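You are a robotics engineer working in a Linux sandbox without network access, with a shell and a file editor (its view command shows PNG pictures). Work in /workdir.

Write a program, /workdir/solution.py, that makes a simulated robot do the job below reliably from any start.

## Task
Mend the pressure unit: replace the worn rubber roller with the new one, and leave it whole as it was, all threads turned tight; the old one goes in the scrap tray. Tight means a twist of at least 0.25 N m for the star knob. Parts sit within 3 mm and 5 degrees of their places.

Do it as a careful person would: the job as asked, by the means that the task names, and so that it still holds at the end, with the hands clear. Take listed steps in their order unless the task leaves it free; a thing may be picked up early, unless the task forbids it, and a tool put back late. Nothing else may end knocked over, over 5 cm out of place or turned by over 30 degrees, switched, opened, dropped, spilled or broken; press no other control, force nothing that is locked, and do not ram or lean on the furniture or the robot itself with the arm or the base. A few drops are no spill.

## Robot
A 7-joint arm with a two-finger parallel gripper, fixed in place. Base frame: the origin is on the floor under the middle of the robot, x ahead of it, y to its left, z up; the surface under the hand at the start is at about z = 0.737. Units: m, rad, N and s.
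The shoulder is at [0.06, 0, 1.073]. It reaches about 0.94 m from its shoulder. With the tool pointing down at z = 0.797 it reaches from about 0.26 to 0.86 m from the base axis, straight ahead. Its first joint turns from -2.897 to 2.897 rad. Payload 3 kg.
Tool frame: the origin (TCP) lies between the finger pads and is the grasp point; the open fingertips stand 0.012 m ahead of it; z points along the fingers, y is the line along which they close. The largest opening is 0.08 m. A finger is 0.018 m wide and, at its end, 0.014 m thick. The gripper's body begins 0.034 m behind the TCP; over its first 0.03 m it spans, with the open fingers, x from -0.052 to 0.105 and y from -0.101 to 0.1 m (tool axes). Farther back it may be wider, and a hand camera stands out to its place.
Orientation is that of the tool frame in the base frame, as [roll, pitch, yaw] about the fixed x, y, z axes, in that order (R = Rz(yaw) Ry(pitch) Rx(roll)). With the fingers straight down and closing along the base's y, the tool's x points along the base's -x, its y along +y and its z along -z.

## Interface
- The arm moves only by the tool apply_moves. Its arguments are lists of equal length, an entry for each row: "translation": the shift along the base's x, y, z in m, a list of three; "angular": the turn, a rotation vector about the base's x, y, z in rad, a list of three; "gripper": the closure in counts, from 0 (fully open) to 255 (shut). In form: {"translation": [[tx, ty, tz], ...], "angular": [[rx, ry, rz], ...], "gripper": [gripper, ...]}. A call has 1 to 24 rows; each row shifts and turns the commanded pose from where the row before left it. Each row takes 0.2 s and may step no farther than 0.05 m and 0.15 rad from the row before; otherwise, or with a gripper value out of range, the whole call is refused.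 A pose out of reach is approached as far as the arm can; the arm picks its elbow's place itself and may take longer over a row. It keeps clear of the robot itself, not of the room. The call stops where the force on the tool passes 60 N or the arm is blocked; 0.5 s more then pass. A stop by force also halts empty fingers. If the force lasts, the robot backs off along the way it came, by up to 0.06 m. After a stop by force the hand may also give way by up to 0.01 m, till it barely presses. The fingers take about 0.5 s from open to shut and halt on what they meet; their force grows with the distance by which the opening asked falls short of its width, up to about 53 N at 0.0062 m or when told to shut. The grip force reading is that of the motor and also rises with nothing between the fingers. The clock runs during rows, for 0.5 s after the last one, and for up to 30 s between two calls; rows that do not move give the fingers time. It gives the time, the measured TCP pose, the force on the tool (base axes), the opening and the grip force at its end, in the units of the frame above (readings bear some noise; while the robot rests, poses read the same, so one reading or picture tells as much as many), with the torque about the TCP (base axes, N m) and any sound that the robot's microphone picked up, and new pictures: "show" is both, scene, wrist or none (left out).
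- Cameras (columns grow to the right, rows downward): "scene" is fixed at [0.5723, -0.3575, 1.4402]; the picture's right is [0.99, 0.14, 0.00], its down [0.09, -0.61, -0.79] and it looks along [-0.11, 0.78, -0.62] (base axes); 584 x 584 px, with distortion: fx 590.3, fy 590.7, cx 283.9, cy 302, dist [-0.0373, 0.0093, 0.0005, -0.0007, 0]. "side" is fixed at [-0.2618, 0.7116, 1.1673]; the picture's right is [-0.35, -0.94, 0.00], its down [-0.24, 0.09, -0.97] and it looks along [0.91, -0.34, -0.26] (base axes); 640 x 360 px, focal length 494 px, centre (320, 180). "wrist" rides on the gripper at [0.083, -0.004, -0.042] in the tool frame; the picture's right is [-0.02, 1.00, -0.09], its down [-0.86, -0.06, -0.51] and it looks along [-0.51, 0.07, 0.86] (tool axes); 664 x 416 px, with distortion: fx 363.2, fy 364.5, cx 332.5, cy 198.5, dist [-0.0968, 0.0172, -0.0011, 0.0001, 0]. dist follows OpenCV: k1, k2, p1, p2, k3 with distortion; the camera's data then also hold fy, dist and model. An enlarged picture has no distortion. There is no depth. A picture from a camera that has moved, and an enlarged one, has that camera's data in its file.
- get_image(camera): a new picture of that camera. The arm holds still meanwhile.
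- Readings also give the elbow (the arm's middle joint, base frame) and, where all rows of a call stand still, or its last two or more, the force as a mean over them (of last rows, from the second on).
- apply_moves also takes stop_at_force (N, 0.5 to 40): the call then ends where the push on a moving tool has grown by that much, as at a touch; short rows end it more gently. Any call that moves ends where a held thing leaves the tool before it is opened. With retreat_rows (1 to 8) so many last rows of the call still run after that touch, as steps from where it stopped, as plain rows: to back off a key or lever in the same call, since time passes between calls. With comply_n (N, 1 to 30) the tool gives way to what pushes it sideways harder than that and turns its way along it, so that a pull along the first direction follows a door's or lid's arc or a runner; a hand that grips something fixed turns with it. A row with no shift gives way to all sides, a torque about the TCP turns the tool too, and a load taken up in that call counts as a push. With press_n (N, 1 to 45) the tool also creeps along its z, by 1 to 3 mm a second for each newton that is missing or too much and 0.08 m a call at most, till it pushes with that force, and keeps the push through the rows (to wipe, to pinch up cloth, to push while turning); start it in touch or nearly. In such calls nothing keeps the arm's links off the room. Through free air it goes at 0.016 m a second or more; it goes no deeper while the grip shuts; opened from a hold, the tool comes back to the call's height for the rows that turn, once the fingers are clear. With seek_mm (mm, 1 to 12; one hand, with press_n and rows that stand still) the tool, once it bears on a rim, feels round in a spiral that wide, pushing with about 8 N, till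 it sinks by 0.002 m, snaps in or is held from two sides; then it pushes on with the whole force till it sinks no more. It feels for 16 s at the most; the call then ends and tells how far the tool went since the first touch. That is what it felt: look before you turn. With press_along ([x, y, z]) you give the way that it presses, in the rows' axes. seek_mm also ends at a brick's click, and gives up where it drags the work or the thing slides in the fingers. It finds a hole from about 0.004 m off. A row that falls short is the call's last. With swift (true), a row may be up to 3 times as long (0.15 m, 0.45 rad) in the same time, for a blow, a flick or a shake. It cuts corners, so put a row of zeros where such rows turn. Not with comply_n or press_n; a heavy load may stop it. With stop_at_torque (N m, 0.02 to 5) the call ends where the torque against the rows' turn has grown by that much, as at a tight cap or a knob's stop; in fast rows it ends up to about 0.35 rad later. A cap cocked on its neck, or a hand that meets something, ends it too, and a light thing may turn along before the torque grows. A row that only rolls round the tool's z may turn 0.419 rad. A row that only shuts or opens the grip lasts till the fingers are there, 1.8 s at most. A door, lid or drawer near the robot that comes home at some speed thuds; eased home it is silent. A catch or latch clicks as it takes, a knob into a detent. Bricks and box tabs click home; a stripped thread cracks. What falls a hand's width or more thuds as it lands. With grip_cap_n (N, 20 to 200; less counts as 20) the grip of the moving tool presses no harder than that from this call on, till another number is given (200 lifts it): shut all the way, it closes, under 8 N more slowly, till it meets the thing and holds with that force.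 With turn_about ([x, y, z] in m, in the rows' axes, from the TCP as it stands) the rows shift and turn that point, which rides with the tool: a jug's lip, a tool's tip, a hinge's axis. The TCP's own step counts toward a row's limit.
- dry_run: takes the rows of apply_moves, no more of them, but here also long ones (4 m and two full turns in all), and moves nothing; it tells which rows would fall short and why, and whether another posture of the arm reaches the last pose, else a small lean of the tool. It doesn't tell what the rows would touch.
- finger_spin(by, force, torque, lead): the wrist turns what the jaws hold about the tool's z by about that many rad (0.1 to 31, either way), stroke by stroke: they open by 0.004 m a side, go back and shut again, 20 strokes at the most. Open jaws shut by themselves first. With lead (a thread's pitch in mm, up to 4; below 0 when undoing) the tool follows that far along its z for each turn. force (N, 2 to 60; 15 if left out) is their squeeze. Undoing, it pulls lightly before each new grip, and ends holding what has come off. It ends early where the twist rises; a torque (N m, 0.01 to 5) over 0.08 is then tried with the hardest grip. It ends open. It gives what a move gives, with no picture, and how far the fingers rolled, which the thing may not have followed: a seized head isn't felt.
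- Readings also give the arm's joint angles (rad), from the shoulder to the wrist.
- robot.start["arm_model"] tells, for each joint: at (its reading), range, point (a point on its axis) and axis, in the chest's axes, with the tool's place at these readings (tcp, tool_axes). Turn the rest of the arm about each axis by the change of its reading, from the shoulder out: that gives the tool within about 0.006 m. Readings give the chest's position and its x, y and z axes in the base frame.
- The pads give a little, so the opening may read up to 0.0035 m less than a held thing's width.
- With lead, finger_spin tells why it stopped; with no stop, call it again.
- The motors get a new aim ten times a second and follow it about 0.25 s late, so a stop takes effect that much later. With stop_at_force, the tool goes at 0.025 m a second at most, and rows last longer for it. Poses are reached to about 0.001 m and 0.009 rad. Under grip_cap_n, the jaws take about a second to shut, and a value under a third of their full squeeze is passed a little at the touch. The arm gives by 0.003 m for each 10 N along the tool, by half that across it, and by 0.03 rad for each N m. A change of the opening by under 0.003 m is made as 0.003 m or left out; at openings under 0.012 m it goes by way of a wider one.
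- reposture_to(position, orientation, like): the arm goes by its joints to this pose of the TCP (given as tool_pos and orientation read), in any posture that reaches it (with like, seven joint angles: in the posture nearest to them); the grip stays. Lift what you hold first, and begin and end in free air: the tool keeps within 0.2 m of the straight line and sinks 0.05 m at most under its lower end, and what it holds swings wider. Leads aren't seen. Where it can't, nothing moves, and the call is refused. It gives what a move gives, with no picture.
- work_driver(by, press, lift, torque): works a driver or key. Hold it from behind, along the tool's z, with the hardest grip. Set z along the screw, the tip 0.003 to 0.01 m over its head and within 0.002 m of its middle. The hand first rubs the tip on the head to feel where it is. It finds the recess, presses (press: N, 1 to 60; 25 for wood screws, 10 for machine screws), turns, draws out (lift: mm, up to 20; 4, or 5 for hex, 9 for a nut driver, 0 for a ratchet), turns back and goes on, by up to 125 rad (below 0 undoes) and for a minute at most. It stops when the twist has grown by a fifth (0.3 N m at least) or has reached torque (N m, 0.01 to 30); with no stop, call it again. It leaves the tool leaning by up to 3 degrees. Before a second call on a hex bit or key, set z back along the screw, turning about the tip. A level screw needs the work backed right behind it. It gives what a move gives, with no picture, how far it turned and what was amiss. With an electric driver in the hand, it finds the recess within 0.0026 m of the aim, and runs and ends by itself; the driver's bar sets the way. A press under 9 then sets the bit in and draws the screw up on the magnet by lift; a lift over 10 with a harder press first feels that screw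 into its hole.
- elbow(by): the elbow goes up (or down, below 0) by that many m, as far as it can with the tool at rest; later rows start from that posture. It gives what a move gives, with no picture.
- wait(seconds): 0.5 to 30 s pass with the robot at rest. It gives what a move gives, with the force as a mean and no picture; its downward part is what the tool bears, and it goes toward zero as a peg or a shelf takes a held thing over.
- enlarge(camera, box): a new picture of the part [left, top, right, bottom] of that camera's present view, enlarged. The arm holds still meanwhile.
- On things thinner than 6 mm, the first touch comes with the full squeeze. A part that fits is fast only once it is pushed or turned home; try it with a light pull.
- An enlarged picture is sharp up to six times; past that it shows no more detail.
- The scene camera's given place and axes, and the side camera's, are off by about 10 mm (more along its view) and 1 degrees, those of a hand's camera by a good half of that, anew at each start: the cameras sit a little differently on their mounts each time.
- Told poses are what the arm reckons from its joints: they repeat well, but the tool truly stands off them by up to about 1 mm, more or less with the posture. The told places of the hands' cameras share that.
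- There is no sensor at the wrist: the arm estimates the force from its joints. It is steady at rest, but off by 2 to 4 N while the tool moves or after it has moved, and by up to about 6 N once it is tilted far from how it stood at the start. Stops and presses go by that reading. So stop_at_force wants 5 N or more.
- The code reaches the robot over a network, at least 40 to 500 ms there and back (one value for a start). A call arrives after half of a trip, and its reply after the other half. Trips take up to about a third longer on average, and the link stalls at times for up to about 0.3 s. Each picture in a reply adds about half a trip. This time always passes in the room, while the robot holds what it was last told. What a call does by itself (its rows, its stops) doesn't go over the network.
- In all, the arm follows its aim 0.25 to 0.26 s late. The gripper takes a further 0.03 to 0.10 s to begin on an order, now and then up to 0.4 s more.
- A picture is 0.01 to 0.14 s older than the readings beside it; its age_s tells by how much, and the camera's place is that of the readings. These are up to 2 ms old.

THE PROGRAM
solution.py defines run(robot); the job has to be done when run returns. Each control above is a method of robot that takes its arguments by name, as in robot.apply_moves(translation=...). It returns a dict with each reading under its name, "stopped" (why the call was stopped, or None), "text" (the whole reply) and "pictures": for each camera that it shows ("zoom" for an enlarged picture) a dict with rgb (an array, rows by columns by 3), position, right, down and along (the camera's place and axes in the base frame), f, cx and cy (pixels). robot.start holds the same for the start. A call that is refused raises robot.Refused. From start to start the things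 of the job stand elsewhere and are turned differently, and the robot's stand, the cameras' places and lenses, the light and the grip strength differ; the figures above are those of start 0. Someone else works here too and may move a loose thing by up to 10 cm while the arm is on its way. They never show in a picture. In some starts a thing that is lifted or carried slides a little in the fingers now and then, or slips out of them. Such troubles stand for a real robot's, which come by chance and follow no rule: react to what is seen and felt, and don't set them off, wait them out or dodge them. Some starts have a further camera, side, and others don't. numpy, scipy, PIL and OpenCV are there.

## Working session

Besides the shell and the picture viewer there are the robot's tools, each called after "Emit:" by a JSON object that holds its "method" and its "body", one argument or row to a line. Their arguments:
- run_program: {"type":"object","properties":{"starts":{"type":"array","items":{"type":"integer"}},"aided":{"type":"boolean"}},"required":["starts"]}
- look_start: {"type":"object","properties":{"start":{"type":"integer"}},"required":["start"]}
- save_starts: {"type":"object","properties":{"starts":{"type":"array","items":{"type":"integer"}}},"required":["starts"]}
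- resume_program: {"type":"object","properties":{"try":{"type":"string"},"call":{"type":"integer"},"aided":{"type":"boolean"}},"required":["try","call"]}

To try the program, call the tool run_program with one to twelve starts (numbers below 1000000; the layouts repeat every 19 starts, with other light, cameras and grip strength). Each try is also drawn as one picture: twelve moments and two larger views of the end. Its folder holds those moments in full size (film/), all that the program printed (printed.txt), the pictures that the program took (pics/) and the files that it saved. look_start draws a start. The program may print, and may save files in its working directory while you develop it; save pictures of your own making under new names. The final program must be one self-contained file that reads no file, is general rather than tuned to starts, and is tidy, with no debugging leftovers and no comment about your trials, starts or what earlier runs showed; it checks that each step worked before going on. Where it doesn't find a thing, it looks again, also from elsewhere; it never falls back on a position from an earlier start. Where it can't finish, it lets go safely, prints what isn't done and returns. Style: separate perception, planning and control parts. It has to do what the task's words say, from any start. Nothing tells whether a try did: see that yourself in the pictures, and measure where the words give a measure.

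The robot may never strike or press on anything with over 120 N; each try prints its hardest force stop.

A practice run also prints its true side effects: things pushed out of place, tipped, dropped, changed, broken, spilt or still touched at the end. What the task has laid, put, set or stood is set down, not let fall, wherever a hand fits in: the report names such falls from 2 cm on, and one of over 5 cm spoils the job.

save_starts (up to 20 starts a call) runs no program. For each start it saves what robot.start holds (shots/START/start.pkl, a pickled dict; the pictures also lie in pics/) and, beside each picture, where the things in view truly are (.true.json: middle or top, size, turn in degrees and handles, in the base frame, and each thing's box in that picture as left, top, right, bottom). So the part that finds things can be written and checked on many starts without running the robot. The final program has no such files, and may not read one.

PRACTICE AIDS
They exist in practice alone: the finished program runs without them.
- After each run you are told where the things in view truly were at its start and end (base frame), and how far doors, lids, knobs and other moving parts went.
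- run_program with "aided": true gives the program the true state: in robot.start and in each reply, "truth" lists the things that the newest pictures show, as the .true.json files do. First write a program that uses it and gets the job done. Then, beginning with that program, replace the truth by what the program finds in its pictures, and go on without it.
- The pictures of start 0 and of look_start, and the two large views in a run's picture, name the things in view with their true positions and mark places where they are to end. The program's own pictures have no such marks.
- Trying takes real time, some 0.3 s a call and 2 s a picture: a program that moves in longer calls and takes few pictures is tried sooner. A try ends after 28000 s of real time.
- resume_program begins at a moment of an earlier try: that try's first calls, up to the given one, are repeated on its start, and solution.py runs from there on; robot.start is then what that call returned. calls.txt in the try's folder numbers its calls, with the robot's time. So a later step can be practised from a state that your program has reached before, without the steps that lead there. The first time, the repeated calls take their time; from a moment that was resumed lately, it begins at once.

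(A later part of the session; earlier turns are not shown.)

```bash
cd /workdir && cat src/d_view.py src/e_world.py
```

```text
# ====================================================================== perception

def vivid(colours):
    """The same brightness with twice the colour contrast."""
    return 2 * colours - colours.mean(-1, keepdims=True)


class View:
    """A picture with its camera model. `cover` holds bodies that block the sight, such as the hand."""

    def __init__(self, picture, mount=ORIGIN, cover=(), neutral=None):
        axes = np.column_stack([picture[key] for key in ("right", "down", "along")])
        self.told = Pose(np.array(picture["position"], float), spin(spin_of(axes)))
        self.pose = self.told @ mount
        self.cover = list(cover)
        self.focal = np.array([picture["f"], picture.get("fy", picture["f"])])
        self.centre = np.array([picture["cx"], picture["cy"]]) - 0.5
        self.distortion = np.array(picture.get("dist", np.zeros(5)), float)
        self.rgb = picture["rgb"]
        self.light = cv2.GaussianBlur(self.rgb.astype(np.float32), (0, 0), 0.7) + 25
        self.log = np.log(self.light)
        self.tone = vivid(self.log)
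        self.middle_tone = np.median(self.log[::4, ::4], axis=(0, 1))
        self.neutral = self.middle_tone if neutral is None else neutral

    def project(self, points, pose=None):
        local = (pose or self.pose).inward(points)
        x, y = np.moveaxis((local[..., :2] / np.maximum(local[..., 2:], MM)).clip(-1.6, 1.6), -1, 0)
        k1, k2, p1, p2, k3 = self.distortion
        r2 = x * x + y * y
        gain = 1 + r2 * (k1 + r2 * (k2 + r2 * k3))
        bent = [x * gain + 2 * p1 * x * y + p2 * (r2 + 2 * x * x), y * gain + p1 * (r2 + 2 * y * y) + 2 * p2 * x * y]
        return np.stack(bent, -1) * self.focal + self.centre

    def on_plane(self, pixels, z):
        """Where the rays through these pixels meet the level plane at height z."""
        flat = ((np.asarray(pixels, float) - self.centre) / self.focal).reshape(-1, 1, 2)
        flat = cv2.undistortPoints(flat, np.eye(3), self.distortion)[:, 0]
        rays = np.c_[flat, np.ones(len(flat))] @ self.pose.R.T
        return self.pose.p + rays * ((z - self.pose.p[2]) / np.minimum(rays[:, 2:], -0.01))

    def pixel_size(self, point):
        return max(self.pose.inward(point)[2], 0.03) / self.focal[0]

    def frames(self, pixels, margin=3):
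        return np.all((pixels > margin) & (pixels < np.array(self.rgb.shape[1::-1]) - 1 - margin), axis=-1)

    def sees(self, points, others):
        seen = self.frames(self.project(points))
        for body in [*others, *self.cover]:
            seen[seen] = ~body.hides(points[seen], self.pose.p)
        return seen

    def read(self, image, pixels, *layer):
        column, row = np.moveaxis(np.rint(pixels).astype(int), -1, 0)
        return image[(row.clip(0, image.shape[0] - 1), column.clip(0, image.shape[1] - 1), *layer)]

    def outline(self, body, others):
        """The body's visible edge points, their pixels and the edges' normals in the picture."""
        points, tangents = body.outline(self.pose.p)
        seen = self.sees(points, [body, *others])
        pixels = self.project(points[seen])
        along = normalised(self.project(points[seen] + 0.1 * MM * tangents[seen]) - pixels)
        return points[seen], pixels, np.c_[-along[:, 1], along[:, 0]]

    @cached_property
    def slopes(self):
        """How fast the tone changes at each pixel, in eight directions."""
        across, down = (cv2.Sobel(self.tone, cv2.CV_32F, *order) / 8 for order in ((1, 0), (0, 1)))
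        angles = (np.arange(8) * np.pi / 8).astype(np.float32)
        return np.dstack([np.linalg.norm(np.cos(a) * across + np.sin(a) * down, axis=2) for a in angles])

    @cached_property
    def grain(self):
        return float(np.median(self.slopes[::4, ::4]))

    def certainty(self, slope):
        return np.clip((slope - 2 * self.grain) / (0.03 + 2 * self.grain), 0, 1)

    def edges_near(self, pixels, normals, reach):
        """How far along each normal the likeliest edge lies, and how certain it is."""
        steps = np.arange(-reach - 1.5, reach + 1.6, 0.5)
        line = pixels[:, None] + steps[:, None] * normals[:, None]
        aside = np.c_[normals[:, 1], -normals[:, 0]][:, None]
        light = np.mean([cv2.remap(self.light, (line + k * aside).astype(np.float32), None, cv2.INTER_CUBIC,
                                   borderMode=cv2.BORDER_REPLICATE) for k in (-1, 0, 1)], axis=0)
        slope = np.linalg.norm(vivid((light[:, 2:] - light[:, :-2]) / light.mean(1, keepdims=True)), axis=2)
        before, peak, after, steps = slope[:, :-2], slope[:, 1:-1], slope[:, 2:], steps[2:-2]
        merit = ((peak >= before) & (peak > after)) * (np.minimum(peak, 0.15) + 0.1 * peak)
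        best = np.arange(len(pixels)), np.argmax(merit * np.exp(-(steps / reach) ** 2), axis=1)
        bend = np.maximum(2 * peak[best] - before[best] - after[best], 1e-6)
        offsets = steps[best[1]] + np.clip(0.25 * (after[best] - before[best]) / bend, -0.5, 0.5)
        return offsets, self.certainty(peak[best]) * (merit[best] > 0)

    def edge_maps(self, spread):
        """For eight directions, whether such an edge is within `spread` pixels; clutter counts less."""
        maps = self.certainty(self.slopes - np.roll(self.slopes, 4, axis=2))
        maps = cv2.dilate(maps, cv2.getStructuringElement(cv2.MORPH_ELLIPSE, (2 * spread + 1,) * 2))
        return cv2.blur(maps - 0.6 * maps.mean(2, keepdims=True), (spread | 1,) * 2)

    @cached_property
    def busy(self):
        """The pixels that are not part of a smooth surface; small specks don't count."""
        fine, coarse = (cv2.GaussianBlur(self.tone, (0, 0), sigma) for sigma in (1.0, 3.0))
        detail = cv2.GaussianBlur(np.linalg.norm(fine - coarse, axis=2), (0, 0), 1.5)
        rough = detail > 0.003 + 2 * np.percentile(detail, 30)
        _, patches, stats, _ = cv2.connectedComponentsWithStats(rough.astype(np.uint8))
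        return (rough & (stats[:, 2:4].max(1) >= 16)[patches]).astype(np.uint8)

    def coloured(self, colour):
        """The pixels of this colour, judged against the table's tone, `neutral`."""
        exposure = np.mean(self.middle_tone - self.neutral)
        red, green, blue = np.moveaxis(self.log - self.neutral - exposure, -1, 0)
        masks = {"red": red - green > 0.25, "blue": blue - red > 0.35, "dark": green < -0.25}
        return masks.get(colour, np.ones(red.shape, bool)).astype(np.uint8)


def freedoms(shifts=(), turns=(), growth=0.0):
    """The ways in which a body may change, as columns of (shift, turn, growth); length is likely size."""
    ways = [[*shift, 0, 0, 0, 0] for shift in shifts] + [[0, 0, 0, *turn, 0] for turn in turns]
    return np.array(ways + [[0] * 6 + [growth]]).T


SLIDING = freedoms([0.01 * X, 0.01 * Y], [0.1 * Z])
FLOATING = freedoms([0.01 * X, 0.01 * Y, 1.5 * MM * Z], [0.1 * Z])
SLIDING_AND_SIZE = freedoms([0.01 * X, 0.01 * Y], [0.1 * Z], 0.03)
ANY_WAY = freedoms(0.01 * np.eye(3), 0.05 * np.eye(3))
TUMBLING = freedoms(0.02 * np.eye(3), 0.4 * np.eye(3))


def changed(body, change):
    return Body(body.shape, body.pose.turned(change[3:6]).shifted(change[:3]), body.scale * (1 + change[6]))


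def edge_equations(view, body, others, reach):
    """Offsets from the outline to the picture's edges, their weights, and how body and camera act on them."""
    points, pixels, normals = view.outline(body, others)
    if len(points) == 0:
        return np.zeros(0), np.zeros(0), np.zeros((0, 7)), np.zeros((0, 6))
    pull = np.stack([np.sum((view.project(points + 1e-5 * axis) - pixels) * normals, 1) / 1e-5 for axis in (X, Y, Z)], 1)
    lever = points - body.pose.p
    by_body = np.c_[pull, np.cross(lever, pull), np.sum(lever * pull, 1)]
    by_camera = -np.c_[pull @ view.pose.R, np.cross(points - view.pose.p, pull) @ view.pose.R]
    return *view.edges_near(pixels, normals, reach), by_body, by_camera


def robust_step(effects, offsets, weights, reach, so_far):
    """The step that best explains the offsets, heedless of outliers, with a weak pull back to the start."""
    step = np.zeros(len(so_far))
    for round_ in range(8):
        tolerance = max(0.4, 0.6 * reach * 0.7 ** round_)
        trust = weights / (1 + ((offsets - effects @ step) / tolerance) ** 2) ** 2
        step = np.linalg.solve(effects.T @ (effects * trust[:, None]) + 4 * np.eye(len(step)),
                               effects.T @ (trust * offsets) - 4 * so_far)
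    return step


def joint_equations(views, body, others, reach):
    return map(np.concatenate, zip(*(edge_equations(view, body, others, reach) for view in views)))


def fit(views, body, ways, others=(), reaches=(8, 5, 3, 2)):
    """The body, changed in the given ways till its outline lies on the edges in the pictures."""
    total = np.zeros(ways.shape[1])
    for reach in reaches:
        offsets, weights, by_body, _ = joint_equations(views, body, others, reach)
        step = robust_step(by_body @ ways, offsets, weights, reach, total)
        body, total = changed(body, ways @ step), total + step
    return body


def support(view, body, others=()):
    """The share of the body's outline that lies on edges of the picture; its worst direction counts half."""
    _, pixels, normals = view.outline(body, others)
    if len(pixels) < 20:
        return 0.0
    tolerance = float(np.clip(0.5 * MM / view.pixel_size(body.middle), 1.2, 2.5))
    offsets, weights = view.edges_near(pixels, normals, 3)
    edges = pixels + offsets[:, None] * normals
    aligned = view.read(view.slopes, edges, direction_of(normals)) > 0.8 * view.read(view.slopes, edges).max(1)
    hits = weights * aligned * (np.abs(offsets) < tolerance)
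    facing = (normals @ circle(1, 16)[:8].T) ** 4 + 1e-3
    return float(hits.mean() + np.min(hits @ facing / facing.sum(0))) / 2


def visible_share(view, body, others=()):
    """How much of the body's outline is in the picture and not behind other things."""
    points = body.outline(view.pose.p)[0]
    return float(view.sees(points, others).mean())


def ranked(view, bodies, others=()):
    """The bodies as (support, body), the best first."""
    return sorted(((support(view, body, others), body) for body in bodies), key=lambda entry: -entry[0])


def direction_of(normals):
    return np.rint(np.arctan2(normals[:, 1], normals[:, 0]) * 8 / np.pi).astype(int) % 8


def colour_share(view, body, colour, others=()):
    """The share of the body's visible surface that shows this colour."""
    points = body.skin + 4 * MM * normalised(body.middle - body.skin)
    points = points[view.sees(points, others)]
    return float(view.read(view.coloured(colour), view.project(points)).mean()) if len(points) else 0.0


def likely_places(view, body, radius, symmetry, others, admits, count=5):
    """The body, slid by up to `radius` and turned, at the places where its outline best matches edges."""
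    pixel = view.pixel_size(body.middle)
    stride = max(min(body.size / 25, 0.01), 2.5 * pixel)
    maps = view.edge_maps(int(np.clip(round(0.7 * stride / pixel), 2, 15)))
    ticks = np.arange(-radius, radius + stride, stride)
    shifts = np.array([(x, y, 0) for x in ticks for y in ticks if np.hypot(x, y) <= radius])
    shifts = shifts[view.frames(view.project(body.middle + shifts)) & admits(body.middle + shifts)]
    if len(shifts) == 0:
        return []
    tiles = np.unique(np.round(shifts / (0.25 * pixel * view.focal[0])), axis=0, return_inverse=True)[1].ravel()
    yaws = np.linspace(-symmetry / 2, symmetry / 2, max(1, round(symmetry * body.size / 2 / stride)), endpoint=False)
    found = []
    for tile, yaw in product(range(tiles.max() + 1), yaws):
        nearby = shifts[tiles == tile]
        trial = body.at(body.pose.turned(yaw * Z, body.middle).shifted(nearby.mean(0)))
        points, _, normals = view.outline(trial, ())
        if len(points) >= 20:
            few = slice(None, None, len(points) // 120 + 1)
            pixels = view.project(points[few] + (nearby - nearby.mean(0))[:, None])
            scores = np.mean(view.read(maps, pixels, direction_of(normals[few])) * view.frames(pixels), axis=1)
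            trial = trial.at(trial.pose.shifted(nearby[scores.argmax()] - nearby.mean(0)))
            found.append((scores.max(), trial))
    places = []
    for _, trial in sorted(found, key=lambda entry: -entry[0]):
        distinct = all(np.abs(trial.corners - place.corners).max() > 3 * stride for place in places)
        if distinct and all(other.distance(trial.middle[None])[0] > 0 for other in others):
            places.append(trial)
        if len(places) == count:
            break
    return places


def search(view, body, radius, symmetry, others=(), ways=SLIDING, admits=lambda middles: True):
    """Fitted candidates for the body within `radius` of where it is, as (support, body), the best first."""
    reach = int(np.clip(min(body.size / 25, 0.01) / view.pixel_size(body.middle), 5, 24))
    reaches, fitted = (reach, reach, reach // 2 + 2, 4, 3, 2), []
    for place in likely_places(view, body, radius, symmetry, others, admits):
        slid = fit([view], place, SLIDING, others, (reach + 3, *reaches))
        fits = [fit([view], place, ways, others, reaches), fit([view], slid, ways, others, (3, 2))]
        fitted.append(ranked(view, fits, others)[0][1])
    return ranked(view, fitted, others)


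def triangulate(view, second, body, others):
    """A body found in one view, placed along the line of sight by a second one; gives (support, body)."""
    maps, sight = second.edge_maps(3), normalised(body.middle - view.pose.p)

    def match(trial):
        _, pixels, normals = second.outline(trial, others)
        return second.read(maps, pixels, direction_of(normals)).sum()

    body = max((body.at(body.pose.shifted(step * sight)) for step in np.arange(-0.048, 0.05, 0.004)), key=match)
    body = fit([view, second], body, TUMBLING, others, (16, 12, 8, 5, 3, 2) if body.size > 0.1 else (6, 5, 4, 3, 2, 2))
    return min(support(view, body, others), support(second, body, others)), body


UNIT_LEEWAY = freedoms(0.02 * np.eye(3), [0.1 * Z], 0.05)
MOUNT_LEEWAY = np.array([0.01] * 3 + [0.02] * 3)


def mount_pose(error):
    """The camera's seat for an error that is given in multiples of its likely size."""
    return Pose((MOUNT_LEEWAY * error)[:3], spin((MOUNT_LEEWAY * error)[3:]))


def calibrate_roughly(views, sightings, unit):
    """The wrist camera's seat and the unit's pose and size that best agree with its sighting in each view."""
    def misses(x):
        mount, skin = mount_pose(x[5:]), changed(unit, UNIT_LEEWAY @ x[:5]).skin[::20]
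        errors = [x]
        for view, sighting in zip(views, sightings):
            pixels = view.project(sighting.skin[::20])
            errors.append((view.project(skin, view.told @ mount) - pixels)[view.frames(pixels)].ravel())
        return np.concatenate(errors)

    best = least_squares(misses, np.zeros(11), loss="soft_l1").x
    return mount_pose(best[5:]), changed(unit, UNIT_LEEWAY @ best[:5])


def calibrate(views, mount, unit):
    """The camera's seat and the unit, changed till the unit's outline lies on the edges in all views."""
    total = np.r_[np.zeros(5), np.r_[mount.p, spin_of(mount.R)] / MOUNT_LEEWAY]
    for reach in (8, 6, 6, 4, 4, 3, 3, 2, 2, 2):
        for view in views:
            view.pose = view.told @ mount
        offsets, weights, by_body, by_camera = joint_equations(views, unit, (), reach)
        step = robust_step(np.c_[by_body @ UNIT_LEEWAY, by_camera * MOUNT_LEEWAY], offsets, weights, reach, total)
        total += step
        mount, unit = mount_pose(total[5:]), changed(unit, UNIT_LEEWAY @ step[:5])
    return mount, unit


def find_tray(view, table):
    """The blue tray, if it is in full view: its footprint is what its outline covers at foot and rim alike."""
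    mask = cv2.morphologyEx(view.coloured("blue"), cv2.MORPH_OPEN, np.ones((3, 3)))
    mask = cv2.morphologyEx(mask, cv2.MORPH_CLOSE, np.ones((9, 9)))
    contours = cv2.findContours(mask, cv2.RETR_EXTERNAL, cv2.CHAIN_APPROX_SIMPLE)[0]
    for contour in sorted(contours, key=cv2.contourArea, reverse=True):
        if cv2.contourArea(contour) < 400 or not view.frames(contour[:, 0], margin=1).all():
            continue
        foot, rim = (cv2.convexHull((view.on_plane(contour[:, 0], z)[:, :2] / MM).astype(np.float32))
                     for z in (table, table + TRAY_RIM * MM))
        area, print_ = cv2.intersectConvexConvex(foot, rim)
        if area > 0:
            middle, sides, degrees = cv2.minAreaRect(print_)
            if 75 < min(sides) and max(sides) < 220 and area > 0.85 * np.prod(sides):
                return Body(tray_shape(*sides), Pose(at_height(np.array(middle) * MM, table), spin(np.radians(degrees) * Z)))
    return None


def see_load(view, name, body, tool):
    """The held part as the picture shows it, or None. Between the pads it mostly sinks, but may also pivot."""
    ahead, across, down = tool.R.T
    axis = body.pose.R[:, 2]
    yaws, twist, fair = (np.arange(3) * PARTS[name].symmetry / 3, 0.3, 0.4) if name in KNOBS else ([0], 0.01, 0.55)
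    for play, pitches, enough in ((0.3 * MM, [0], fair), (4 * MM, [0, -0.15, 0.15, -0.3, 0.3], 0.65)):
        ways = freedoms([play * ahead, 2 * MM * across, 4 * MM * down], [0.03 * across, twist * axis])
        starts = [body.at(body.pose.turned(yaw * axis).turned(pitch * across, tool.p).shifted(sunk * down))
                  for sunk, pitch, yaw in product((0, 4 * MM, -4 * MM, 8 * MM), pitches, yaws)]
        quality, seen = ranked(view, [fit([view], start, ways, (), (16, 12, 8, 5, 3, 2)) for start in starts])[0]
        if quality > enough:
            return seen
    return None


def bare_table(view, around):
    """The pixels of the smooth, unbroken surface on which most of the points `around` lie."""
    _, regions = cv2.connectedComponents(cv2.erode(1 - view.busy, np.ones((9, 9))))
    pixels = view.project(around)
    votes = np.bincount(view.read(regions, pixels[view.frames(pixels)]), minlength=2)[1:]
    return np.isin(regions, 1 + np.flatnonzero(votes > max(0.15 * votes.sum(), 5)))


class World:
    """What is known: where the things are, which parts are on the unit and where the table is bare."""

    SURE = 0.55

    def __init__(self):
        self.table = 0.74
        self.axle = AXLES[0]
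        self.fitted = frozenset(PARTS) - {NEW}
        self.things = {}
        self.lost = set()
        self.bare_views = []

    @property
    def unit(self):
        return self.things[UNIT]

    @property
    def mm(self):
        """The true length of a nominal millimetre."""
        return MM * self.unit.scale

    def set_fitted(self, fitted):
        self.fitted = frozenset(fitted)
        self.things[UNIT] = replace(self.unit, shape=unit_shape(self.axle, self.fitted))

    def remove(self, name):
        """Note that a part is neither on the unit nor on the table."""
        self.set_fitted(self.fitted - {name})
        self.things.pop(name, None)
        self.lost.discard(name)

    def add(self, name):
        """Note that a part is on the unit."""
        self.remove(name)
        self.set_fitted(self.fitted | {name})

    def lose(self, name, body):
        """Note that a part was last known as this body and has to be searched for."""
        self.remove(name)
        self.things[name] = body
        self.lost.add(name)

    def seated(self, name):
        seat = Pose(seat_place(name, self.axle) * self.mm, np.eye(3))
        return Body(PARTS[name].shape, self.unit.pose @ seat, self.unit.scale)

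    def body(self, name):
        return self.seated(name) if name in self.fitted else self.things[name]

    def besides(self, name=None):
        """All bodies but this one."""
        things = dict(self.things)
        if name in self.fitted:
            things[UNIT] = replace(self.unit, shape=unit_shape(self.axle, self.fitted - {name}))
        return [body for other, body in things.items() if other != name]

    def spot_unit(self, view, near, radius):
        """The whole unit in a picture whose camera is only roughly known, either way round, or None."""
        model = Body(unit_shape(self.axle, self.fitted), Pose(at_height(near, self.table), np.eye(3)), 0.96)
        found = search(view, model, radius, np.pi, ways=SLIDING_AND_SIZE)
        return self.slid_lengthwise(view, found[0][1], SLIDING_AND_SIZE) if found else None

    def spot_unit_again(self, view):
        """The same from another side, where the camera's errors make it seem to stand a little differently."""
        found = search(view, self.unit, 0.04, 0, ways=ANY_WAY)
        return self.slid_lengthwise(view, found[0][1], ANY_WAY) if found else None

    def slid_lengthwise(self, view, unit, ways):
        """The unit's long edges fit anywhere along it; this is the place where the rest fits too, or None."""
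        starts = [unit.at(unit.pose.shifted(step * 8 * MM * unit.pose.R[:, 0])) for step in range(-3, 4)]
        quality, unit = ranked(view, [unit] + [fit([view], start, ways, (), (12, 8, 5, 3, 2)) for start in starts])[0]
        return unit if quality > self.SURE else None

    def read_build(self, views):
        """Settle which way round the unit stands and on which axle its rubber roller is."""
        def build(turn, axle):
            return Body(unit_shape(axle, self.fitted), self.unit.pose.turned(turn * Z), self.unit.scale)

        scores = {option: sum(support(view, build(*option)) for view in views) for option in product((0, np.pi), AXLES)}
        turn, self.axle = max(scores, key=scores.get)
        self.things[UNIT] = build(turn, self.axle)

    def note_bare(self, view):
        ring = [self.unit.pose.outward([x, side * 0.09, 0]) for x in np.arange(-0.3, 0.3, 0.01) for side in (-1, 1)]
        ring = np.array(ring)[view.sees(np.array(ring), self.besides())]
        self.bare_views.append((view, bare_table(view, ring)))

    def is_table(self, points):
        """Which points were seen as bare table or lie right by a thing that stands on it."""
        known = [body.distance(points) < 0.05 for body in self.besides(LEAFLET)]
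        for view, mask in self.bare_views:
            pixels = view.project(points)
            known.append(view.frames(pixels) & view.read(mask, pixels))
        return np.any(known, axis=0)

    def near_table(self, points):
        """Which points lie over the stretch of table that has been seen, or just beyond it."""
        grid = self.unit.pose.outward([(x, y, 0) for x in np.arange(-0.8, 0.8, 0.04) for y in np.arange(-0.5, 0.5, 0.04)])
        sides = ConvexHull(grid[self.is_table(grid), :2]).equations
        return (points[:, :2] @ sides[:, :2].T + sides[:, 2]).max(1) < 0.06

    def in_tray(self, name):
        if name not in self.things:
            return False
        tray = self.things[TRAY]
        limits = at_height(tray.shape.corners.max(0), TRAY_RIM * MM + 5 * MM)
        return bool(np.all(np.abs(tray.pose.inward(self.things[name].middle)) < limits))

    def convincing(self, name, view, quality, body, enough=SURE):
        colour = PARTS[name].colour if name in PARTS else "any"
        return quality > enough and colour_share(view, body, colour, self.besides(name)) > 0.4

    def follow(self, name, view):
        """Refine a thing's pose from where it is believed to be; tells whether it was there."""
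        before, others = self.things[name], self.besides(name)
        if name == TRAY:
            return colour_share(view, before, "blue", others) > 0.8
        turns = (0, np.pi) if name == BRIDGE else (0, 0.35, -0.35) if name in KNOBS else (0,)
        fits = [fit([view], before.at(before.pose.turned(turn * Z)), FLOATING, others, reaches)
                for turn in turns for reaches in ((4, 3, 2), (14, 10, 6, 3, 2))]
        quality, found = ranked(view, fits, others)[0]
        there = self.convincing(name, view, quality, found, 0.42 if norm(found.middle - before.middle) < 3 * MM else self.SURE)
        if there:
            self.things[name] = found.resting_on(before.foot)
        return there

    def candidates(self, name, view, model, radius, symmetry, ways, admits):
        """Places where the picture may show this thing, lying like the model; as (support, body), the best first."""
        colour, others = PARTS[name].colour if name in PARTS else "any", self.besides(name)
        blur = np.ones((int(min(np.ptp(model.shape.corners[:, 1]), 0.06) / view.pixel_size(model.middle)) | 1,) * 2)
        mask = cv2.dilate(view.busy, blur) & cv2.morphologyEx(view.coloured(colour), cv2.MORPH_CLOSE, blur)
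        found = search(view, model, radius, symmetry, others, ways,
                       lambda middles: (view.read(mask, view.project(middles)) > 0) & admits(middles))
        return [entry for entry in found if visible_share(view, entry[1], others) > (0.4 if model.size > 0.05 else 0.6)]

    def seek(self, name, view, near, radius):
        """Search the picture for a thing that stands within `radius` of a place; tells whether it was found."""
        if name == TRAY:
            found = find_tray(view, self.table)
        else:
            before = self.things.get(name, self.unit)
            shape, symmetry = (before.shape, np.pi) if name == UNIT else (PARTS[name].shape, PARTS[name].symmetry)
            model = Body(shape, Pose(at_height(near, before.foot), spin(before.pose.yaw * Z)), self.unit.scale)
            found = next((body.resting_on(before.foot)
                          for quality, body in self.candidates(name, view, model, radius, symmetry, FLOATING, self.near_table)
                          if self.convincing(name, view, quality, body) and abs(body.foot - before.foot) < 4 * MM), None)
        if found:
            self.things[name] = found
        return found is not None

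    def fallen_candidates(self, name, view, near, radius):
        """Batches of places for a part that has fallen: on its pin, on the table or on other things, any side up."""
        part, others = PARTS[name], self.besides(name)

        def borne(middles):
            return np.min([other.distance(middles) for other in others], axis=0) < 0.015 + model.size / 2

        yield self.on_pin(name, view, TUMBLING)
        for tip, height in product((0, *part.tips), (0, 0.04, 0.085)):
            model = Body(part.shape, Pose(near, self.unit.pose.R @ spin(tip * X)), self.unit.scale).resting_on(self.table + height)
            symmetry = part.symmetry if tip % np.pi == 0 else 2 * np.pi
            yield self.candidates(name, view, model, radius, symmetry, TUMBLING, borne if height else self.near_table)

    def has_room(self, name, body):
        """Whether a part could be there: not sunk into the table or into other things."""
        depth = min(other.distance(body.skin).min() for other in self.besides(name))
        return body.foot > self.table - 5 * MM and depth > -3 * MM

    def seek_fallen(self, name, views, near, radius):
        """Search the latest picture for a part that lies anyhow, and confirm it in another; tells whether it was found.

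        A weak match is taken only once several pictures have shown no better one.
        """
        *earlier, view = views
        best, found = 0.9 - 0.1 * len(views), None
        for batch in self.fallen_candidates(name, view, near, radius):
            for (_, guess), second in product([entry for entry in batch[:2] if entry[0] > best - 0.2], earlier):
                quality, body = triangulate(view, second, guess, self.besides(name))
                if self.has_room(name, body) and self.convincing(name, view, quality, body, best):
                    best, found = quality, body
            if best > 0.75:
                break
        if found:
            standing = found.tilt * found.size < 4 * MM and found.foot < self.table + 2.5 * MM
            upright = found.at(Pose(at_height(found.middle, self.table), spin(found.pose.yaw * Z)))
            self.things[name] = upright if standing else found
        return found is not None

    def seek_leaflet(self, views, bearing):
        """Find the leaflet, which faces the robot from behind the unit, so that the hand can keep off it."""
        model = Body(leaflet_shape(), Pose(self.unit.pose.p + 0.2 * level(bearing), spin((bearing - np.pi / 2) * Z)))
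        found = [body for view in views for _, body in search(view, model, 0.35, 2.0, [self.unit])]
        scores = [np.mean([support(view, fit([view], body, SLIDING, [self.unit]), [self.unit]) for view in views])
                  for body in found]
        if found and max(scores) > self.SURE:
            self.things[LEAFLET] = found[int(np.argmax(scores))]

    def on_pin(self, name, view, ways):
        """Fits of a part at all heights on its pin, as (support, body), the best first."""
        part, seated, others = PARTS[name], self.seated(name), self.besides(name)
        heights = np.arange(0, part.entry - part.seat + 1, 4) * self.mm
        yaws, reaches = (np.arange(6) * part.symmetry / 6, (8, 6, 4, 3, 2, 2)) if name in KNOBS else ([0], (5, 3, 2))
        return ranked(view, [fit([view], seated.at(seated.pose.shifted(height * Z).turned(yaw * Z)), ways, others, reaches)
                             for height, yaw in product(heights, yaws)], others)

    def height_on_pin(self, name, view):
        """How high above its seat the part is seen on its pin, or None if it isn't there."""
        play = MM if name in KNOBS else 0.2 * MM
        ways = freedoms([play * X, play * Y, 3 * MM * Z], [(0.002 if PARTS[name].long else 0.3) * Z])
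        quality, found = self.on_pin(name, view, ways)[0]
        return found.foot - self.seated(name).foot if self.convincing(name, view, quality, found, 0.45) else None
```

```bash
cd /workdir && cat src/f_plan.py src/g_arm.py; cat dev/tap.py; cat dev/lg.sh
```

```text
# ====================================================================== planning

FINGERTIP = 0.012       # how far the fingers reach beyond the TCP
PLAY = 0.012            # how much wider than a part the fingers open
WIDE_OPEN = 0.08
ALL_ROUND = np.arange(24) * np.pi / 12
FRONT = 1.8             # beyond this bearing the arm comes near the post on the robot's stand


def tool_pose(point, yaw, pitch=0.0):
    """The tool pointing down with its x along `yaw`, then leaned about the line of its fingers."""
    return Pose(np.array(point, float), np.c_[level(yaw), level(yaw - np.pi / 2), -Z] @ spin(pitch * Y))


def high_posture(turn, roll=0.0, reared=False):
    """Joint angles with the elbow up, and the tool either pointing down from well above the table or reared overhead."""
    return [float(turn), -0.3, float(roll), 0.8 if reared else 2.3, 0.0, 1.14, 0.0]


@lru_cache(maxsize=None)
def finger_shape(opening_mm):
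    inner = opening_mm / 2
    finger = block((-10, 10), (inner, inner + 15), (-10, 12)) + block((-11, 11), (inner, inner + 27), (-34, -8))
    return finger + finger.placed(R=spin(np.pi * Z))


class Hand:
    """The hand's shape and what it holds: `load` is the held part as a body in the tool frame."""

    def __init__(self, camera):
        self.camera = camera
        x, y, _ = camera.p / MM
        self.palm = (block((-24, 24), (-102, 102), (-65, -34)) + block((-33, 33), (-106, 106), (-110, -65))
                     + block((-53, -20), (-22, 22), (-92, -46)) + block((-60, 60), (-90, 90), (-220, -110))
                     + block((x - 20, x + 25), (y - 21, y + 21), (-80, -32)) + block((30, x), (-12, 12), (-110, -62)))
        self.holds = self.load = None

    def take(self, name, body, tool):
        """Note a part as held. Closing, the fingers centre it and square it up between them."""
        pose = tool.inverse() @ body.pose
        axis = normalised(pose.R[:, 2] * [1, 0, 1])
        side = Y * np.sign(pose.R[1, 1]) if PARTS[name].long else normalised(np.cross(axis, pose.R[:, 0]))
        self.holds, self.load = name, body.at(Pose(pose.p * [1, 0, 1], np.c_[np.cross(side, axis), side, axis]))

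    def bodies(self, pose, opening):
        bodies = [Body(self.palm, pose), Body(finger_shape(round(opening / MM)), pose)]
        return bodies + [self.load.at(pose @ self.load.pose)] if self.load else bodies


class Reach:
    """Which tool poses the arm can take."""

    def __init__(self, start):
        self.model = model = start["arm_model"]
        joints, self.chest = np.array(model["point"]), np.array(start["chest position"])
        self.shoulder = self.chest + joints[1]
        self.span = norm(joints[3] - joints[1]) + norm(joints[5] - joints[3]) - 0.012
        to_tool, axis = np.array(model["tcp"]) - joints[5], np.array(model["axis"][6])
        self.hand_length, self.hand_offset = to_tool @ axis, norm(np.cross(to_tool, axis))
        self.least_twist, self.most_twist = model["range"][6] + np.array([0.5, -0.5])
        self.middle_twist = (self.least_twist + self.most_twist) / 2

    def bearing(self, point):
        return heading(point - self.shoulder)

    def twist(self, pose, near=None):
        """About the angle of the last joint, within half a turn of `near`; it is zero with the tool's x toward the shoulder."""
        near = self.middle_twist if near is None else near
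        return near + wrap(self.bearing(pose.p) + np.pi - pose.yaw - near)

    def yaw_for(self, point, twist):
        return self.bearing(point) + np.pi - twist

    def tool_at(self, posture):
        """The tool's pose for these joint angles."""
        model = self.model
        pose = Pose(np.array(model["tcp"]), np.array(model["tool_axes"]).T)
        for k in reversed(range(7)):
            pose = pose.turned((posture[k] - model["at"][k]) * np.array(model["axis"][k]), np.array(model["point"][k]))
        return pose.shifted(self.chest)

    def spare(self, pose):
        """How much farther the arm could stretch."""
        x, y, z = pose.inward(self.shoulder)
        return self.span - np.hypot(np.hypot(x, y) - self.hand_offset, z + self.hand_length)

    def allows(self, pose):
        return (self.spare(pose) >= 0 and norm((pose.p - self.shoulder)[:2]) > 0.28
                and self.least_twist <= self.twist(pose) <= self.most_twist)

    def leaned(self, pose):
        """The pose, leaned outward just enough to come within reach."""
        axis = level(self.bearing(pose.p) - np.pi / 2)
        leans = (pose.turned(angle * axis) for angle in np.arange(0, 0.7, 0.02))
        return next((lean for lean in leans if self.spare(lean) >= 0), pose)


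class Planner:
    """Chooses grasps, places, viewpoints and routes."""

    def __init__(self, world, hand, reach):
        self.world, self.hand, self.reach = world, hand, reach

    def room(self, body, obstacles, enough):
        return min([enough] + [body.gap(obstacle, enough) for obstacle in obstacles])

    def opening(self, name):
        return PARTS[name].width * self.world.mm + PLAY

    def grip_height(self, name):
        """How high over a part's foot it is gripped; the fingertips stay off whatever it rests on."""
        return max(PARTS[name].grip * self.world.mm, FINGERTIP + 2.5 * MM)

    def strain(self, pose, name, shut=False):
        """How awkward this pose is for working on a part; infinite where the hand doesn't fit."""
        lean = np.arccos(np.clip(-pose.R[2, 2], -1, 1))
        if lean > 0.8 or not self.reach.allows(pose):
            return np.inf
        palm, fingers = self.hand.bodies(pose, 0 if shut else self.opening(name))[:2]
        rooms = np.array([self.room(body, self.world.besides(name), 0.012) for body in (palm, fingers)])
        if rooms.min() < 1.5 * MM or palm.foot < self.world.table + 4 * MM:
            return np.inf
        return np.sum(1 - rooms / 0.012) + 0.03 * (1 + 10 * lean) * abs(self.reach.twist(pose) + 0.4)

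    def easiest(self, name, options, shut=False):
        """The pose with the least sum of penalty and strain, out of (penalty, pose) pairs."""
        least, best = np.inf, None
        for penalty, pose in sorted(options, key=lambda option: option[0]):
            cost = penalty + self.strain(pose, name, shut) if penalty < least else np.inf
            if cost < least:
                least, best = cost, pose
        if best is None:
            raise Blocked(f"the hand has no room at the {name}")
        return best

    def grasp(self, name, body):
        """The easiest grasp with which a part can be fitted: along its axis, or as near to that as the hand gets."""
        part, frame, yaws = PARTS[name], body.pose, (0, np.pi)
        if not part.long:
            axis, lying = frame.R[:, 2], np.sin(body.tilt) > 0.5
            side = normalised(np.cross(axis, Z if lying else self.world.unit.pose.R[:, 0]))
            frame, yaws = Pose(frame.p, np.c_[np.cross(side, axis), side, axis]), ALL_ROUND
        options = []
        for yaw, pitch in product(yaws, np.arange(-20, 20) * np.pi / 20):
            pose = frame @ tool_pose(self.grip_height(name) * Z, yaw, pitch)
            fingers = Body(finger_shape(round(self.opening(name) / MM)), pose)
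            unfit = part.long and not self.reach.allows(self.world.seated(name).pose @ tool_pose(ORIGIN.p, yaw))
            options.append((10 * abs(pitch) + 10 * abs(pose.R[2, 1]) + 3 * unfit,
                            pose.shifted(max(0.0, self.world.table + 2.5 * MM - fingers.foot) * Z)))
        return self.easiest(name, options)

    def can_grasp(self, name, body):
        with suppress(Blocked):
            return bool(self.grasp(name, body))
        return False

    def drag(self, name):
        """Where to set the shut fingers on a hemmed-in part, and a free slide after which it can be grasped."""
        body, others = self.world.things[name], self.world.besides(name)
        press = self.easiest(name, [(10 * abs(pitch), tool_pose(body.middle + (FINGERTIP + 5 * MM) * Z, yaw, pitch))
                                    for yaw, pitch in product(ALL_ROUND, (0, -0.3, 0.3, -0.6, 0.6))], shut=True)
        least = self.room(body, others, 5 * MM) - MM
        for length in (0.06, 0.1, 0.14):
            slides = [length * level(way) for way in ALL_ROUND]
            rooms = np.array([[self.room(body.at(body.pose.shifted(share * slide)), others, 0.15)
                               for share in np.linspace(0.2, 1, 5)] for slide in slides])
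            for k in np.argsort(-rooms[:, -1])[:8]:
                midway, end = (body.at(body.pose.shifted(share * slides[k])) for share in (0.8, 1))
                if (rooms[k].min() > least and self.world.is_table(end.resting_on(self.world.table).corners).all()
                        and self.strain(press.shifted(slides[k]), name, shut=True) < np.inf and self.can_grasp(name, midway)):
                    return press, slides[k]
        raise Trouble(f"the {name} is hemmed in")

    def holding(self, *places):
        """The easiest tool pose that stands the held part at one of these places, as upright as may be."""
        name, load = self.hand.holds, self.hand.load
        askew = np.arctan2(load.pose.R[0, 2], -load.pose.R[2, 2])
        slacks = np.linspace(0, askew, 1 + int(abs(askew) / 0.1))
        options = []
        for place, turn, slack in product(places, [0] if PARTS[name].long else ALL_ROUND, slacks):
            tool = place.turned(turn * Z) @ load.pose.inverse()
            tool = self.reach.leaned(tool.turned(-slack * tool.R[:, 1]))
            part = load.at(tool @ load.pose)
            options.append((10 * part.tilt, tool.shifted((place.p[2] - part.foot) * Z)))
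        return self.easiest(name, options)

    def parking(self, held):
        """The nearest free place on the table where the held part can be left and taken up again."""
        unit, name = self.world.unit, self.hand.holds
        spots = unit.pose.outward([(x, y, 0) for x in np.arange(-0.5, 0.5, 0.02) for y in np.arange(-0.3, 0.3, 0.02)])
        spots = spots[self.world.is_table(spots)]
        yaw = unit.pose.yaw + np.pi * round(wrap(held.pose.yaw - unit.pose.yaw) / np.pi)
        for margin in (0.08, 0.05, 0.03):
            half = np.ptp(held.shape.corners, axis=0) / 2 + margin
            patch = [(x, y, 0) for x in np.linspace(-half[0], half[0], 25) for y in np.linspace(-half[1], half[1], 15)]
            for spot in sorted(spots, key=lambda spot: (abs(self.reach.bearing(spot)) > FRONT, norm(spot - held.pose.p))):
                parked = held.at(Pose(spot, spin(yaw * Z)))
                tools = [parked.pose.turned(turn * Z) @ self.hand.load.pose.inverse()
                         for turn in ([0] if PARTS[name].long else np.arange(8) * np.pi / 4)]
                if (self.reach.spare(tool_pose(spot, 0)) > 0.02
                        and self.room(parked, self.world.besides(), 0.045) >= 0.045
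                        and self.world.is_table(parked.pose.outward(patch)).all()
                        and min(self.strain(tool_pose(tool.p, tool.yaw), name) for tool in tools) < 0.07):
                    return parked.pose
        raise Trouble(f"there is no free place for the {name}")

    def scrap_places(self):
        """Places on the tray's floor, from its middle outward."""
        tray = self.world.things[TRAY]
        leeway = (tray.shape.corners.max(0)[:2] - 0.042).clip(0)
        return [tray.pose @ Pose(at_height(leeway * spot, TRAY_WALL * MM), np.eye(3)) for spot in product((0, -1, 1), repeat=2)]

    def raised_clear(self, pose, opening, margin=0.02):
        """The pose, lifted till hand and load are clear of all things."""
        obstacles = self.world.besides()
        while any(body.foot < self.world.table + 0.045 or self.room(body, obstacles, margin) < margin
                  for body in self.hand.bodies(pose, opening)):
            pose = pose.shifted(5 * MM * Z)
        return pose

    def above(self, body):
        """The tool on top of a body, with the camera on the robot's side."""
        return tool_pose(at_height(body.middle, body.top), self.reach.yaw_for(body.middle, 0))

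    def viewpoint(self, target, distance, twist=0.0, pitch=0.0):
        """A tool pose from which the wrist camera looks at the target."""
        tool = tool_pose(target, self.reach.yaw_for(target, twist), pitch)
        tool = tool.shifted(-tool.R @ self.hand.camera.outward(distance * (Z - 0.1 * Y)))
        return self.within_reach(self.raised_clear(tool, WIDE_OPEN, 0.04))

    def within_reach(self, tool, margin=0.01):
        outward = level(self.reach.bearing(tool.p))
        while norm((tool.p - self.reach.shoulder)[:2]) < 0.28 + 2 * margin:
            tool = tool.shifted(5 * MM * outward)
        while self.reach.spare(tool) < margin:
            tool = tool.shifted(5 * MM * normalised(self.reach.shoulder - tool.p))
        return tool

    def aloft(self, tool):
        """A pose over this one that is well above everything on the table, with the arm far from stretched."""
        return self.within_reach(tool.lifted_to(max(tool.p[2], self.world.table + 0.3)), margin=0.04)

    def close_viewpoint(self, tool, opening, target, obstacles, lens):
        """A pose near the tool's from which the camera (as in the view `lens`) sees most of the target."""
        points = target.skin[::len(target.skin) // 150 + 1]

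        def merit(pose):
            camera = pose @ self.hand.camera
            seen = lens.frames(lens.project(points, camera), margin=15)
            for body in self.hand.bodies(pose, opening)[1:] + obstacles:
                seen &= ~body.hides(points, camera.p)
            return seen.mean() - 2.5 * norm(pose.p - tool.p)

        shifts = product((0, -0.04, 0.04, 0.08), (0, -0.07, 0.07), (0.04, 0.08, 0.13))
        poses = [tool.shifted(spin(tool.yaw * Z) @ shift) for shift in shifts]
        return max((self.raised_clear(self.within_reach(pose), opening) for pose in poses), key=merit)

    def track(self, start, goal):
        """The corners of the way across the table. A load goes round the front of the unit rather than over it."""
        if not self.hand.load:
            return np.array([start.p, goal.p])
        unit = self.world.unit
        ends = unit.pose.inward([start.p, goal.p])
        overhang = np.abs(unit.pose.inward(start.outward(self.hand.load.corners)) - ends[0]).max(0)
        zone = (unit.shape.corners.max(0) * unit.scale + overhang + 0.03)[:2]
        lane = ends * [1, 0, 1] + np.sign(unit.pose.inward(self.reach.shoulder)[1]) * (zone[1] + 0.01) * Y

        def exposure(corners):
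            points, length = along_track(corners, np.linspace(0, 1, 100))
            return length * (1 + 3 * np.all(np.abs(points[:, :2]) < zone, axis=1).mean())

        tracks = [np.array([ends[0], *via, ends[1]]) for via in ([], lane[:1], lane[1:], lane)]
        return unit.pose.outward(min(tracks, key=exposure))

    def route(self, start, goal, opening, wrist):
        """Waypoints up, across and down to the goal, from this angle of the wrist. A load travels no higher than it has to."""
        reach = self.reach
        turn = wrap(reach.bearing(goal.p) - reach.bearing(start.p)) + reach.twist(start, wrist) - reach.twist(goal)
        leans = [spin_of(tool_pose(pose.p, pose.yaw).R.T @ pose.R) for pose in (start, goal)]
        height = min(start.p[2], goal.p[2]) if self.hand.load else max(start.p[2], goal.p[2])
        track = self.track(start.lifted_to(height), goal.lifted_to(height))
        count = max(along_track(track, [0])[1] / 0.03, np.hypot(turn, norm(leans[1] - leans[0])) / 0.14)
        shares = np.linspace(0, 1, 2 + int(count))
        steps = [tool_pose(point, start.yaw + t * turn) @ ORIGIN.turned((1 - t) * leans[0] + t * leans[1])
                 for t, point in zip(shares, along_track(track, shares)[0])]
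        steps = [self.raised_clear(self.within_reach(self.raised_clear(step, opening), margin=0), opening) for step in steps]
        heights = [step.p[2] for step in steps]
        return [step.lifted_to(max(heights[max(k - 1, 0):k + 2])) for k, step in enumerate(steps)] + [goal]


# ====================================================================== control

class Arm:
    """Moves the arm and keeps its latest readings; `aim` is the pose that it was last sent to."""

    def __init__(self, robot):
        self.robot = robot
        self.note(robot.start)
        self.aim, self.opening = self.pose, WIDE_OPEN

    def note(self, reply):
        self.reply = reply
        self.pose = Pose(np.array(reply["tool_pos"]), Rotation.from_euler("xyz", reply["orientation"]).as_matrix())
        self.width, self.torque, self.joints = reply["gripper_width"], reply["wrist_torque"][2], reply["joint angles"]
        self.fell_short = any(key.startswith("out of reach") for key in reply)

    def move(self, *poses, stride=0.04, swing=0.145, rest=0, **options):
        """Go through these poses, then stand for `rest` rows; tells whether the arm was stopped or fell well short."""
        rows = []
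        for before, after in zip((self.aim, *poses), poses):
            shift, turn = after.p - before.p, spin_of(after.R @ before.R.T)
            count = int(np.ceil(max(norm(shift) / stride, norm(turn) / swing) - 1e-6))
            rows += [np.r_[shift, turn] / max(count, 1)] * count
            self.aim = after
        rows = np.array(rows + [np.zeros(6)] * (rest if rows else max(rest, 1)))
        for batch in np.array_split(rows, -(-len(rows) // 24)):
            closure = int(np.clip(round(255 * (1 - self.opening / WIDE_OPEN)), 0, 255))
            self.note(self.robot.apply_moves(translation=batch[:, :3].tolist(), angular=batch[:, 3:].tolist(),
                                             gripper=[closure] * len(batch), **options))
            if self.reply["stopped"] or self.fell_short:
                break
        miss = self.aim.inverse() @ self.pose
        astray = norm(miss.p) > 0.008 or norm(spin_of(miss.R)) > 0.08
        if self.reply["stopped"] or self.fell_short or "press_n" in options or astray:
            self.aim = self.pose
        return bool(self.reply["stopped"]) or (self.fell_short and astray)

    def settle(self, goal, tolerance=0.3 * MM, lever=0.03):
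        """Creep up to the goal till points within `lever` of the tool are that close to their places."""
        if norm(goal.p - self.aim.p) > 1.5 * MM or norm(spin_of(goal.R @ self.aim.R.T)) > 0.015:
            self.move(goal)
        for _ in range(6):
            shift, turn = goal.p - self.pose.p, spin_of(goal.R @ self.pose.R.T)
            if max(norm(shift * [1, 1, 0.4]), lever * norm(turn * [0.4, 0.4, 1])) < tolerance:
                break
            self.move(self.aim.shifted(0.6 * shift).turned(0.6 * turn))
        self.aim = self.pose

    def rise(self, by, **options):
        return self.move(self.aim.shifted(by * Z), **options)

    def turn(self, angle, rise=0.0, swing=0.4, about=None, **options):
        """Roll about the vertical, counter-clockwise from above, rising as it goes."""
        count = int(np.ceil(abs(angle) / swing))
        axis = -self.aim.R[:, 2] if swing > 0.15 else Z
        steps = [self.aim.turned(t * angle * axis, about).shifted(t * rise * Z) for t in np.arange(1, count + 1) / count]
        return self.move(*steps, swing=swing, **options)

    def wiggle(self, angle, radius=0.7 * MM, **options):
        """Stir the tool round a tiny circle, rocking it about the vertical."""
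        phases = np.arange(1, 13) * np.pi / 3
        steps = [self.aim.shifted(radius * level(phase)).turned(angle * np.sin(phase / 2) * Z) for phase in phases]
        return self.move(*steps, self.aim, **options)

    def grip(self, opening, *poses):
        """Set the fingers' opening, going through these poses meanwhile."""
        self.opening = opening
        self.move(*poses, rest=2)

    def run_down(self, angle, pitch, torque):
        """Spin the gripped thing clockwise down its thread and open; tells whether the twist rose to `torque`."""
        self.note(self.robot.finger_spin(by=angle, lead=float(pitch / MM), torque=torque))
        self.aim, self.opening = self.pose, self.width
        return bool(self.reply["stopped"])

    def reposture(self, pose, posture):
        """Go by the joints to this pose and posture; tells whether the robot found a way."""
        orientation = Rotation.from_matrix(pose.R).as_euler("xyz")
        try:
            self.note(self.robot.reposture_to(position=pose.p.tolist(), orientation=orientation.tolist(), like=posture))
        except self.robot.Refused:
            return False
        self.aim = self.pose
        return True

    def picture(self):
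        self.move(rest=1, show="wrist")
        return self.reply["pictures"]["wrist"]




# ---- development wrapper
import pickle as _pk, time as _tm, traceback as _tb
np.set_printoptions(precision=1,suppress=True,linewidth=200)
_LOG=[]; _S={'n':0,'pic':0,'truth':{}}
def dlog(*a): _LOG.append(' '.join(map(str,a)))
class Tap:
    def __init__(s,r): s.r=r; s.start=r.start; s.Refused=r.Refused
    def __getattr__(s,name):
        def call(**kw):
            r=getattr(s.r,name)(**kw); _S['n']+=1
            if 'tool_pos' in r:
                o={k:v for k,v in kw.items() if k not in('translation','angular','gripper')}
                snd=[x for x in r['text'].split('\n') if 'sound' in x or 'heard' in x]
                dlog(f"  #{_S['n']} t{r['clock']:.0f} n{len(kw.get('gripper',[]))} d{np.sum(kw.get('translation',[[0]]),0)*1000} a{np.degrees(np.sum(kw.get('angular',[[0]]),0))} g{kw.get('gripper',[0])[0]} {o or ''} -> p{np.array(r['tool_pos'])*1000} y{np.degrees(r['orientation'][2]):.1f} F{np.array(r['ft_force'])} T{r['wrist_torque'][2]} w{r['gripper_width']*1000:.1f} q{r['joint angles'][6]:.2f}",(r['stopped'] or '')[:90],snd or '',name if name!='apply_moves' else '',*[f'{k[:9]}={v}'[:110] for k,v in r.items() if k[:8] in('out of r','fingers ')],f"e{(np.array(r['elbow'])-_S['job'].reach.shoulder)@level(_S['job'].reach.bearing(np.array(r['tool_pos']))+np.pi/2)*100:.0f}" if 'job' in _S else '')
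            if r.get('truth') is not None: _S['truth']=r['truth']
            return r
        return call
def _pack(b): return None if b is None else (b.pose.p,b.pose.R,b.scale,np.ptp(b.shape.corners,axis=0))
def _state(j):
    w=j.world
    return dict(table=w.table,axle=w.axle,fitted=w.fitted,things={k:_pack(b) for k,b in w.things.items()},holds=j.hand.holds,load=_pack(j.hand.load),
                mount=(j.mount.p,j.mount.R),tool=(j.arm.pose.p,j.arm.pose.R),width=j.arm.width,opening=j.arm.opening,truth=_S['truth'],n=_S['n'])
def _held_truth(j):
    T=_S['truth']; T=T.get('things',[]) if isinstance(T,dict) else T
    return [f"{t['name'][:10]} {j.arm.pose.inward(t['centre'])*1000} t{t.get('tilt')}" for t in T if j.hand.holds and 'centre' in t and norm(j.arm.pose.p-t['centre'])<0.04] or ''
_picture=Arm.picture
def _pic(arm):
    p=_picture(arm); st=_state(_S['job']); st['pic']={**p,'rgb':cv2.imencode('.png',p['rgb'])[1]}
    _pk.dump(st,open(f"v{_S['pic']:03d}.pkl",'wb')); dlog(f"  v{_S['pic']}",_held_truth(_S['job'])); _S['pic']+=1
    return p
Arm.picture=_pic
_init=Job.__init__
def _ini(j,r): _init(j,r); _S['job']=j
Job.__init__=_ini
def _spy(cls,name,show):
    f=getattr(cls,name) if cls else globals()[name]
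    def g(*a,**k):
        r=f(*a,**k); dlog('  *',name,show(r,*a)); return r
    if cls: setattr(cls,name,g)
    else: globals()[name]=g
def _b(b): return 'None' if b is None else f"{b.pose.p*1000} y{np.degrees(b.pose.yaw):.2f} t{np.degrees(b.tilt):.1f} s{b.scale:.3f}"
#_spy(None,'search',lambda r,*a:[(round(q,2),_b(b)) for q,b in r[:1]]+[round(q,2) for q,b in r[1:]])
_spy(None,'calibrate',lambda r,*a:f"{r[0].p*1000} {spin_of(r[0].R)*1000} {_b(r[1])} {[round(support(v,r[1]),2) for v in a[0]]}")
_spy(None,'see_load',lambda r,v,n,b,t:r and f"{support(v,r):.2f} {(r.pose.p-b.pose.p)@t.R*1000} {np.degrees(spin_of(r.pose.R@b.pose.R.T)@t.R)}")
_spy(None,'find_tray',lambda r,*a:_b(r)+(str(np.ptp(r.shape.corners,axis=0)*1000) if r else ''))
_spy(World,'read_build',lambda r,w,v:f"{w.axle} {_b(w.unit)} {r and [round(x,2) for x in r.values()]}")
_spy(World,'convincing',lambda r,w,n,v,q,b,*e:f"{n} {r} q{q:.2f} c{colour_share(v,b,PARTS[n].colour if n in PARTS else 'any',w.besides(n)):.2f} {_b(b)}")
_spy(World,'seek_leaflet',lambda r,w,*a:f"{_b(w.things.get(LEAFLET))}")
_spy(World,'height_on_pin',lambda r,w,n,v:f"{n} {r and round(r*1000,2)}")
_spy(Job,'height_over',lambda r,j,z:f"{r*1000:.1f}")
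_spy(World,'seek_fallen',lambda r,w,n,*a:f"{n} {r} {w.things[n].middle*1000} {_b(w.things[n])} TRUE {[(t['centre'],t['tilt']) for t in _S['truth'] if n.split()[-1] in t['name'] and 'steel' not in t['name'] and t['name'][:6]!='roller']}")
_persist=Job.persist
def _per(j,step,*a):
    dlog('==',step.__name__,*a,'call',_S['n'],'t',round(j.arm.reply['clock'])); _pk.dump(_state(j),open(f"state{_S['n']}.pkl",'wb')); return _persist(j,step,*a)
Job.persist=_per
_run=run
def run(robot):
    t=_tm.process_time()
    try: _run(Tap(robot))
    except Exception: print(_tb.format_exc()[-700:])
    finally:
        open('log.txt','w').write('\n'.join(_LOG)+'\n'); print('cpu',round(_tm.process_time()-t),'calls',_S['n'],'pics',_S['pic'])
_print=print
def print(*a): _print(*a); dlog(*a)
#!/bin/bash
# compact log printer
sed "s/  */ /g; s/\[ /[/g; s/ \]/]/g; s/-0\. /0 /g; s/-0\.\]/0]/g; s/\. / /g; s/\.\]/]/g; s/ d\[0 0 0\]//; s/ a\[0 0 0\]//; s/'stop_at_/s/; s/['{}:]//g; s/stopped in row/STOP/; s/show wrist//" | cut -c1-${1:-150}
```

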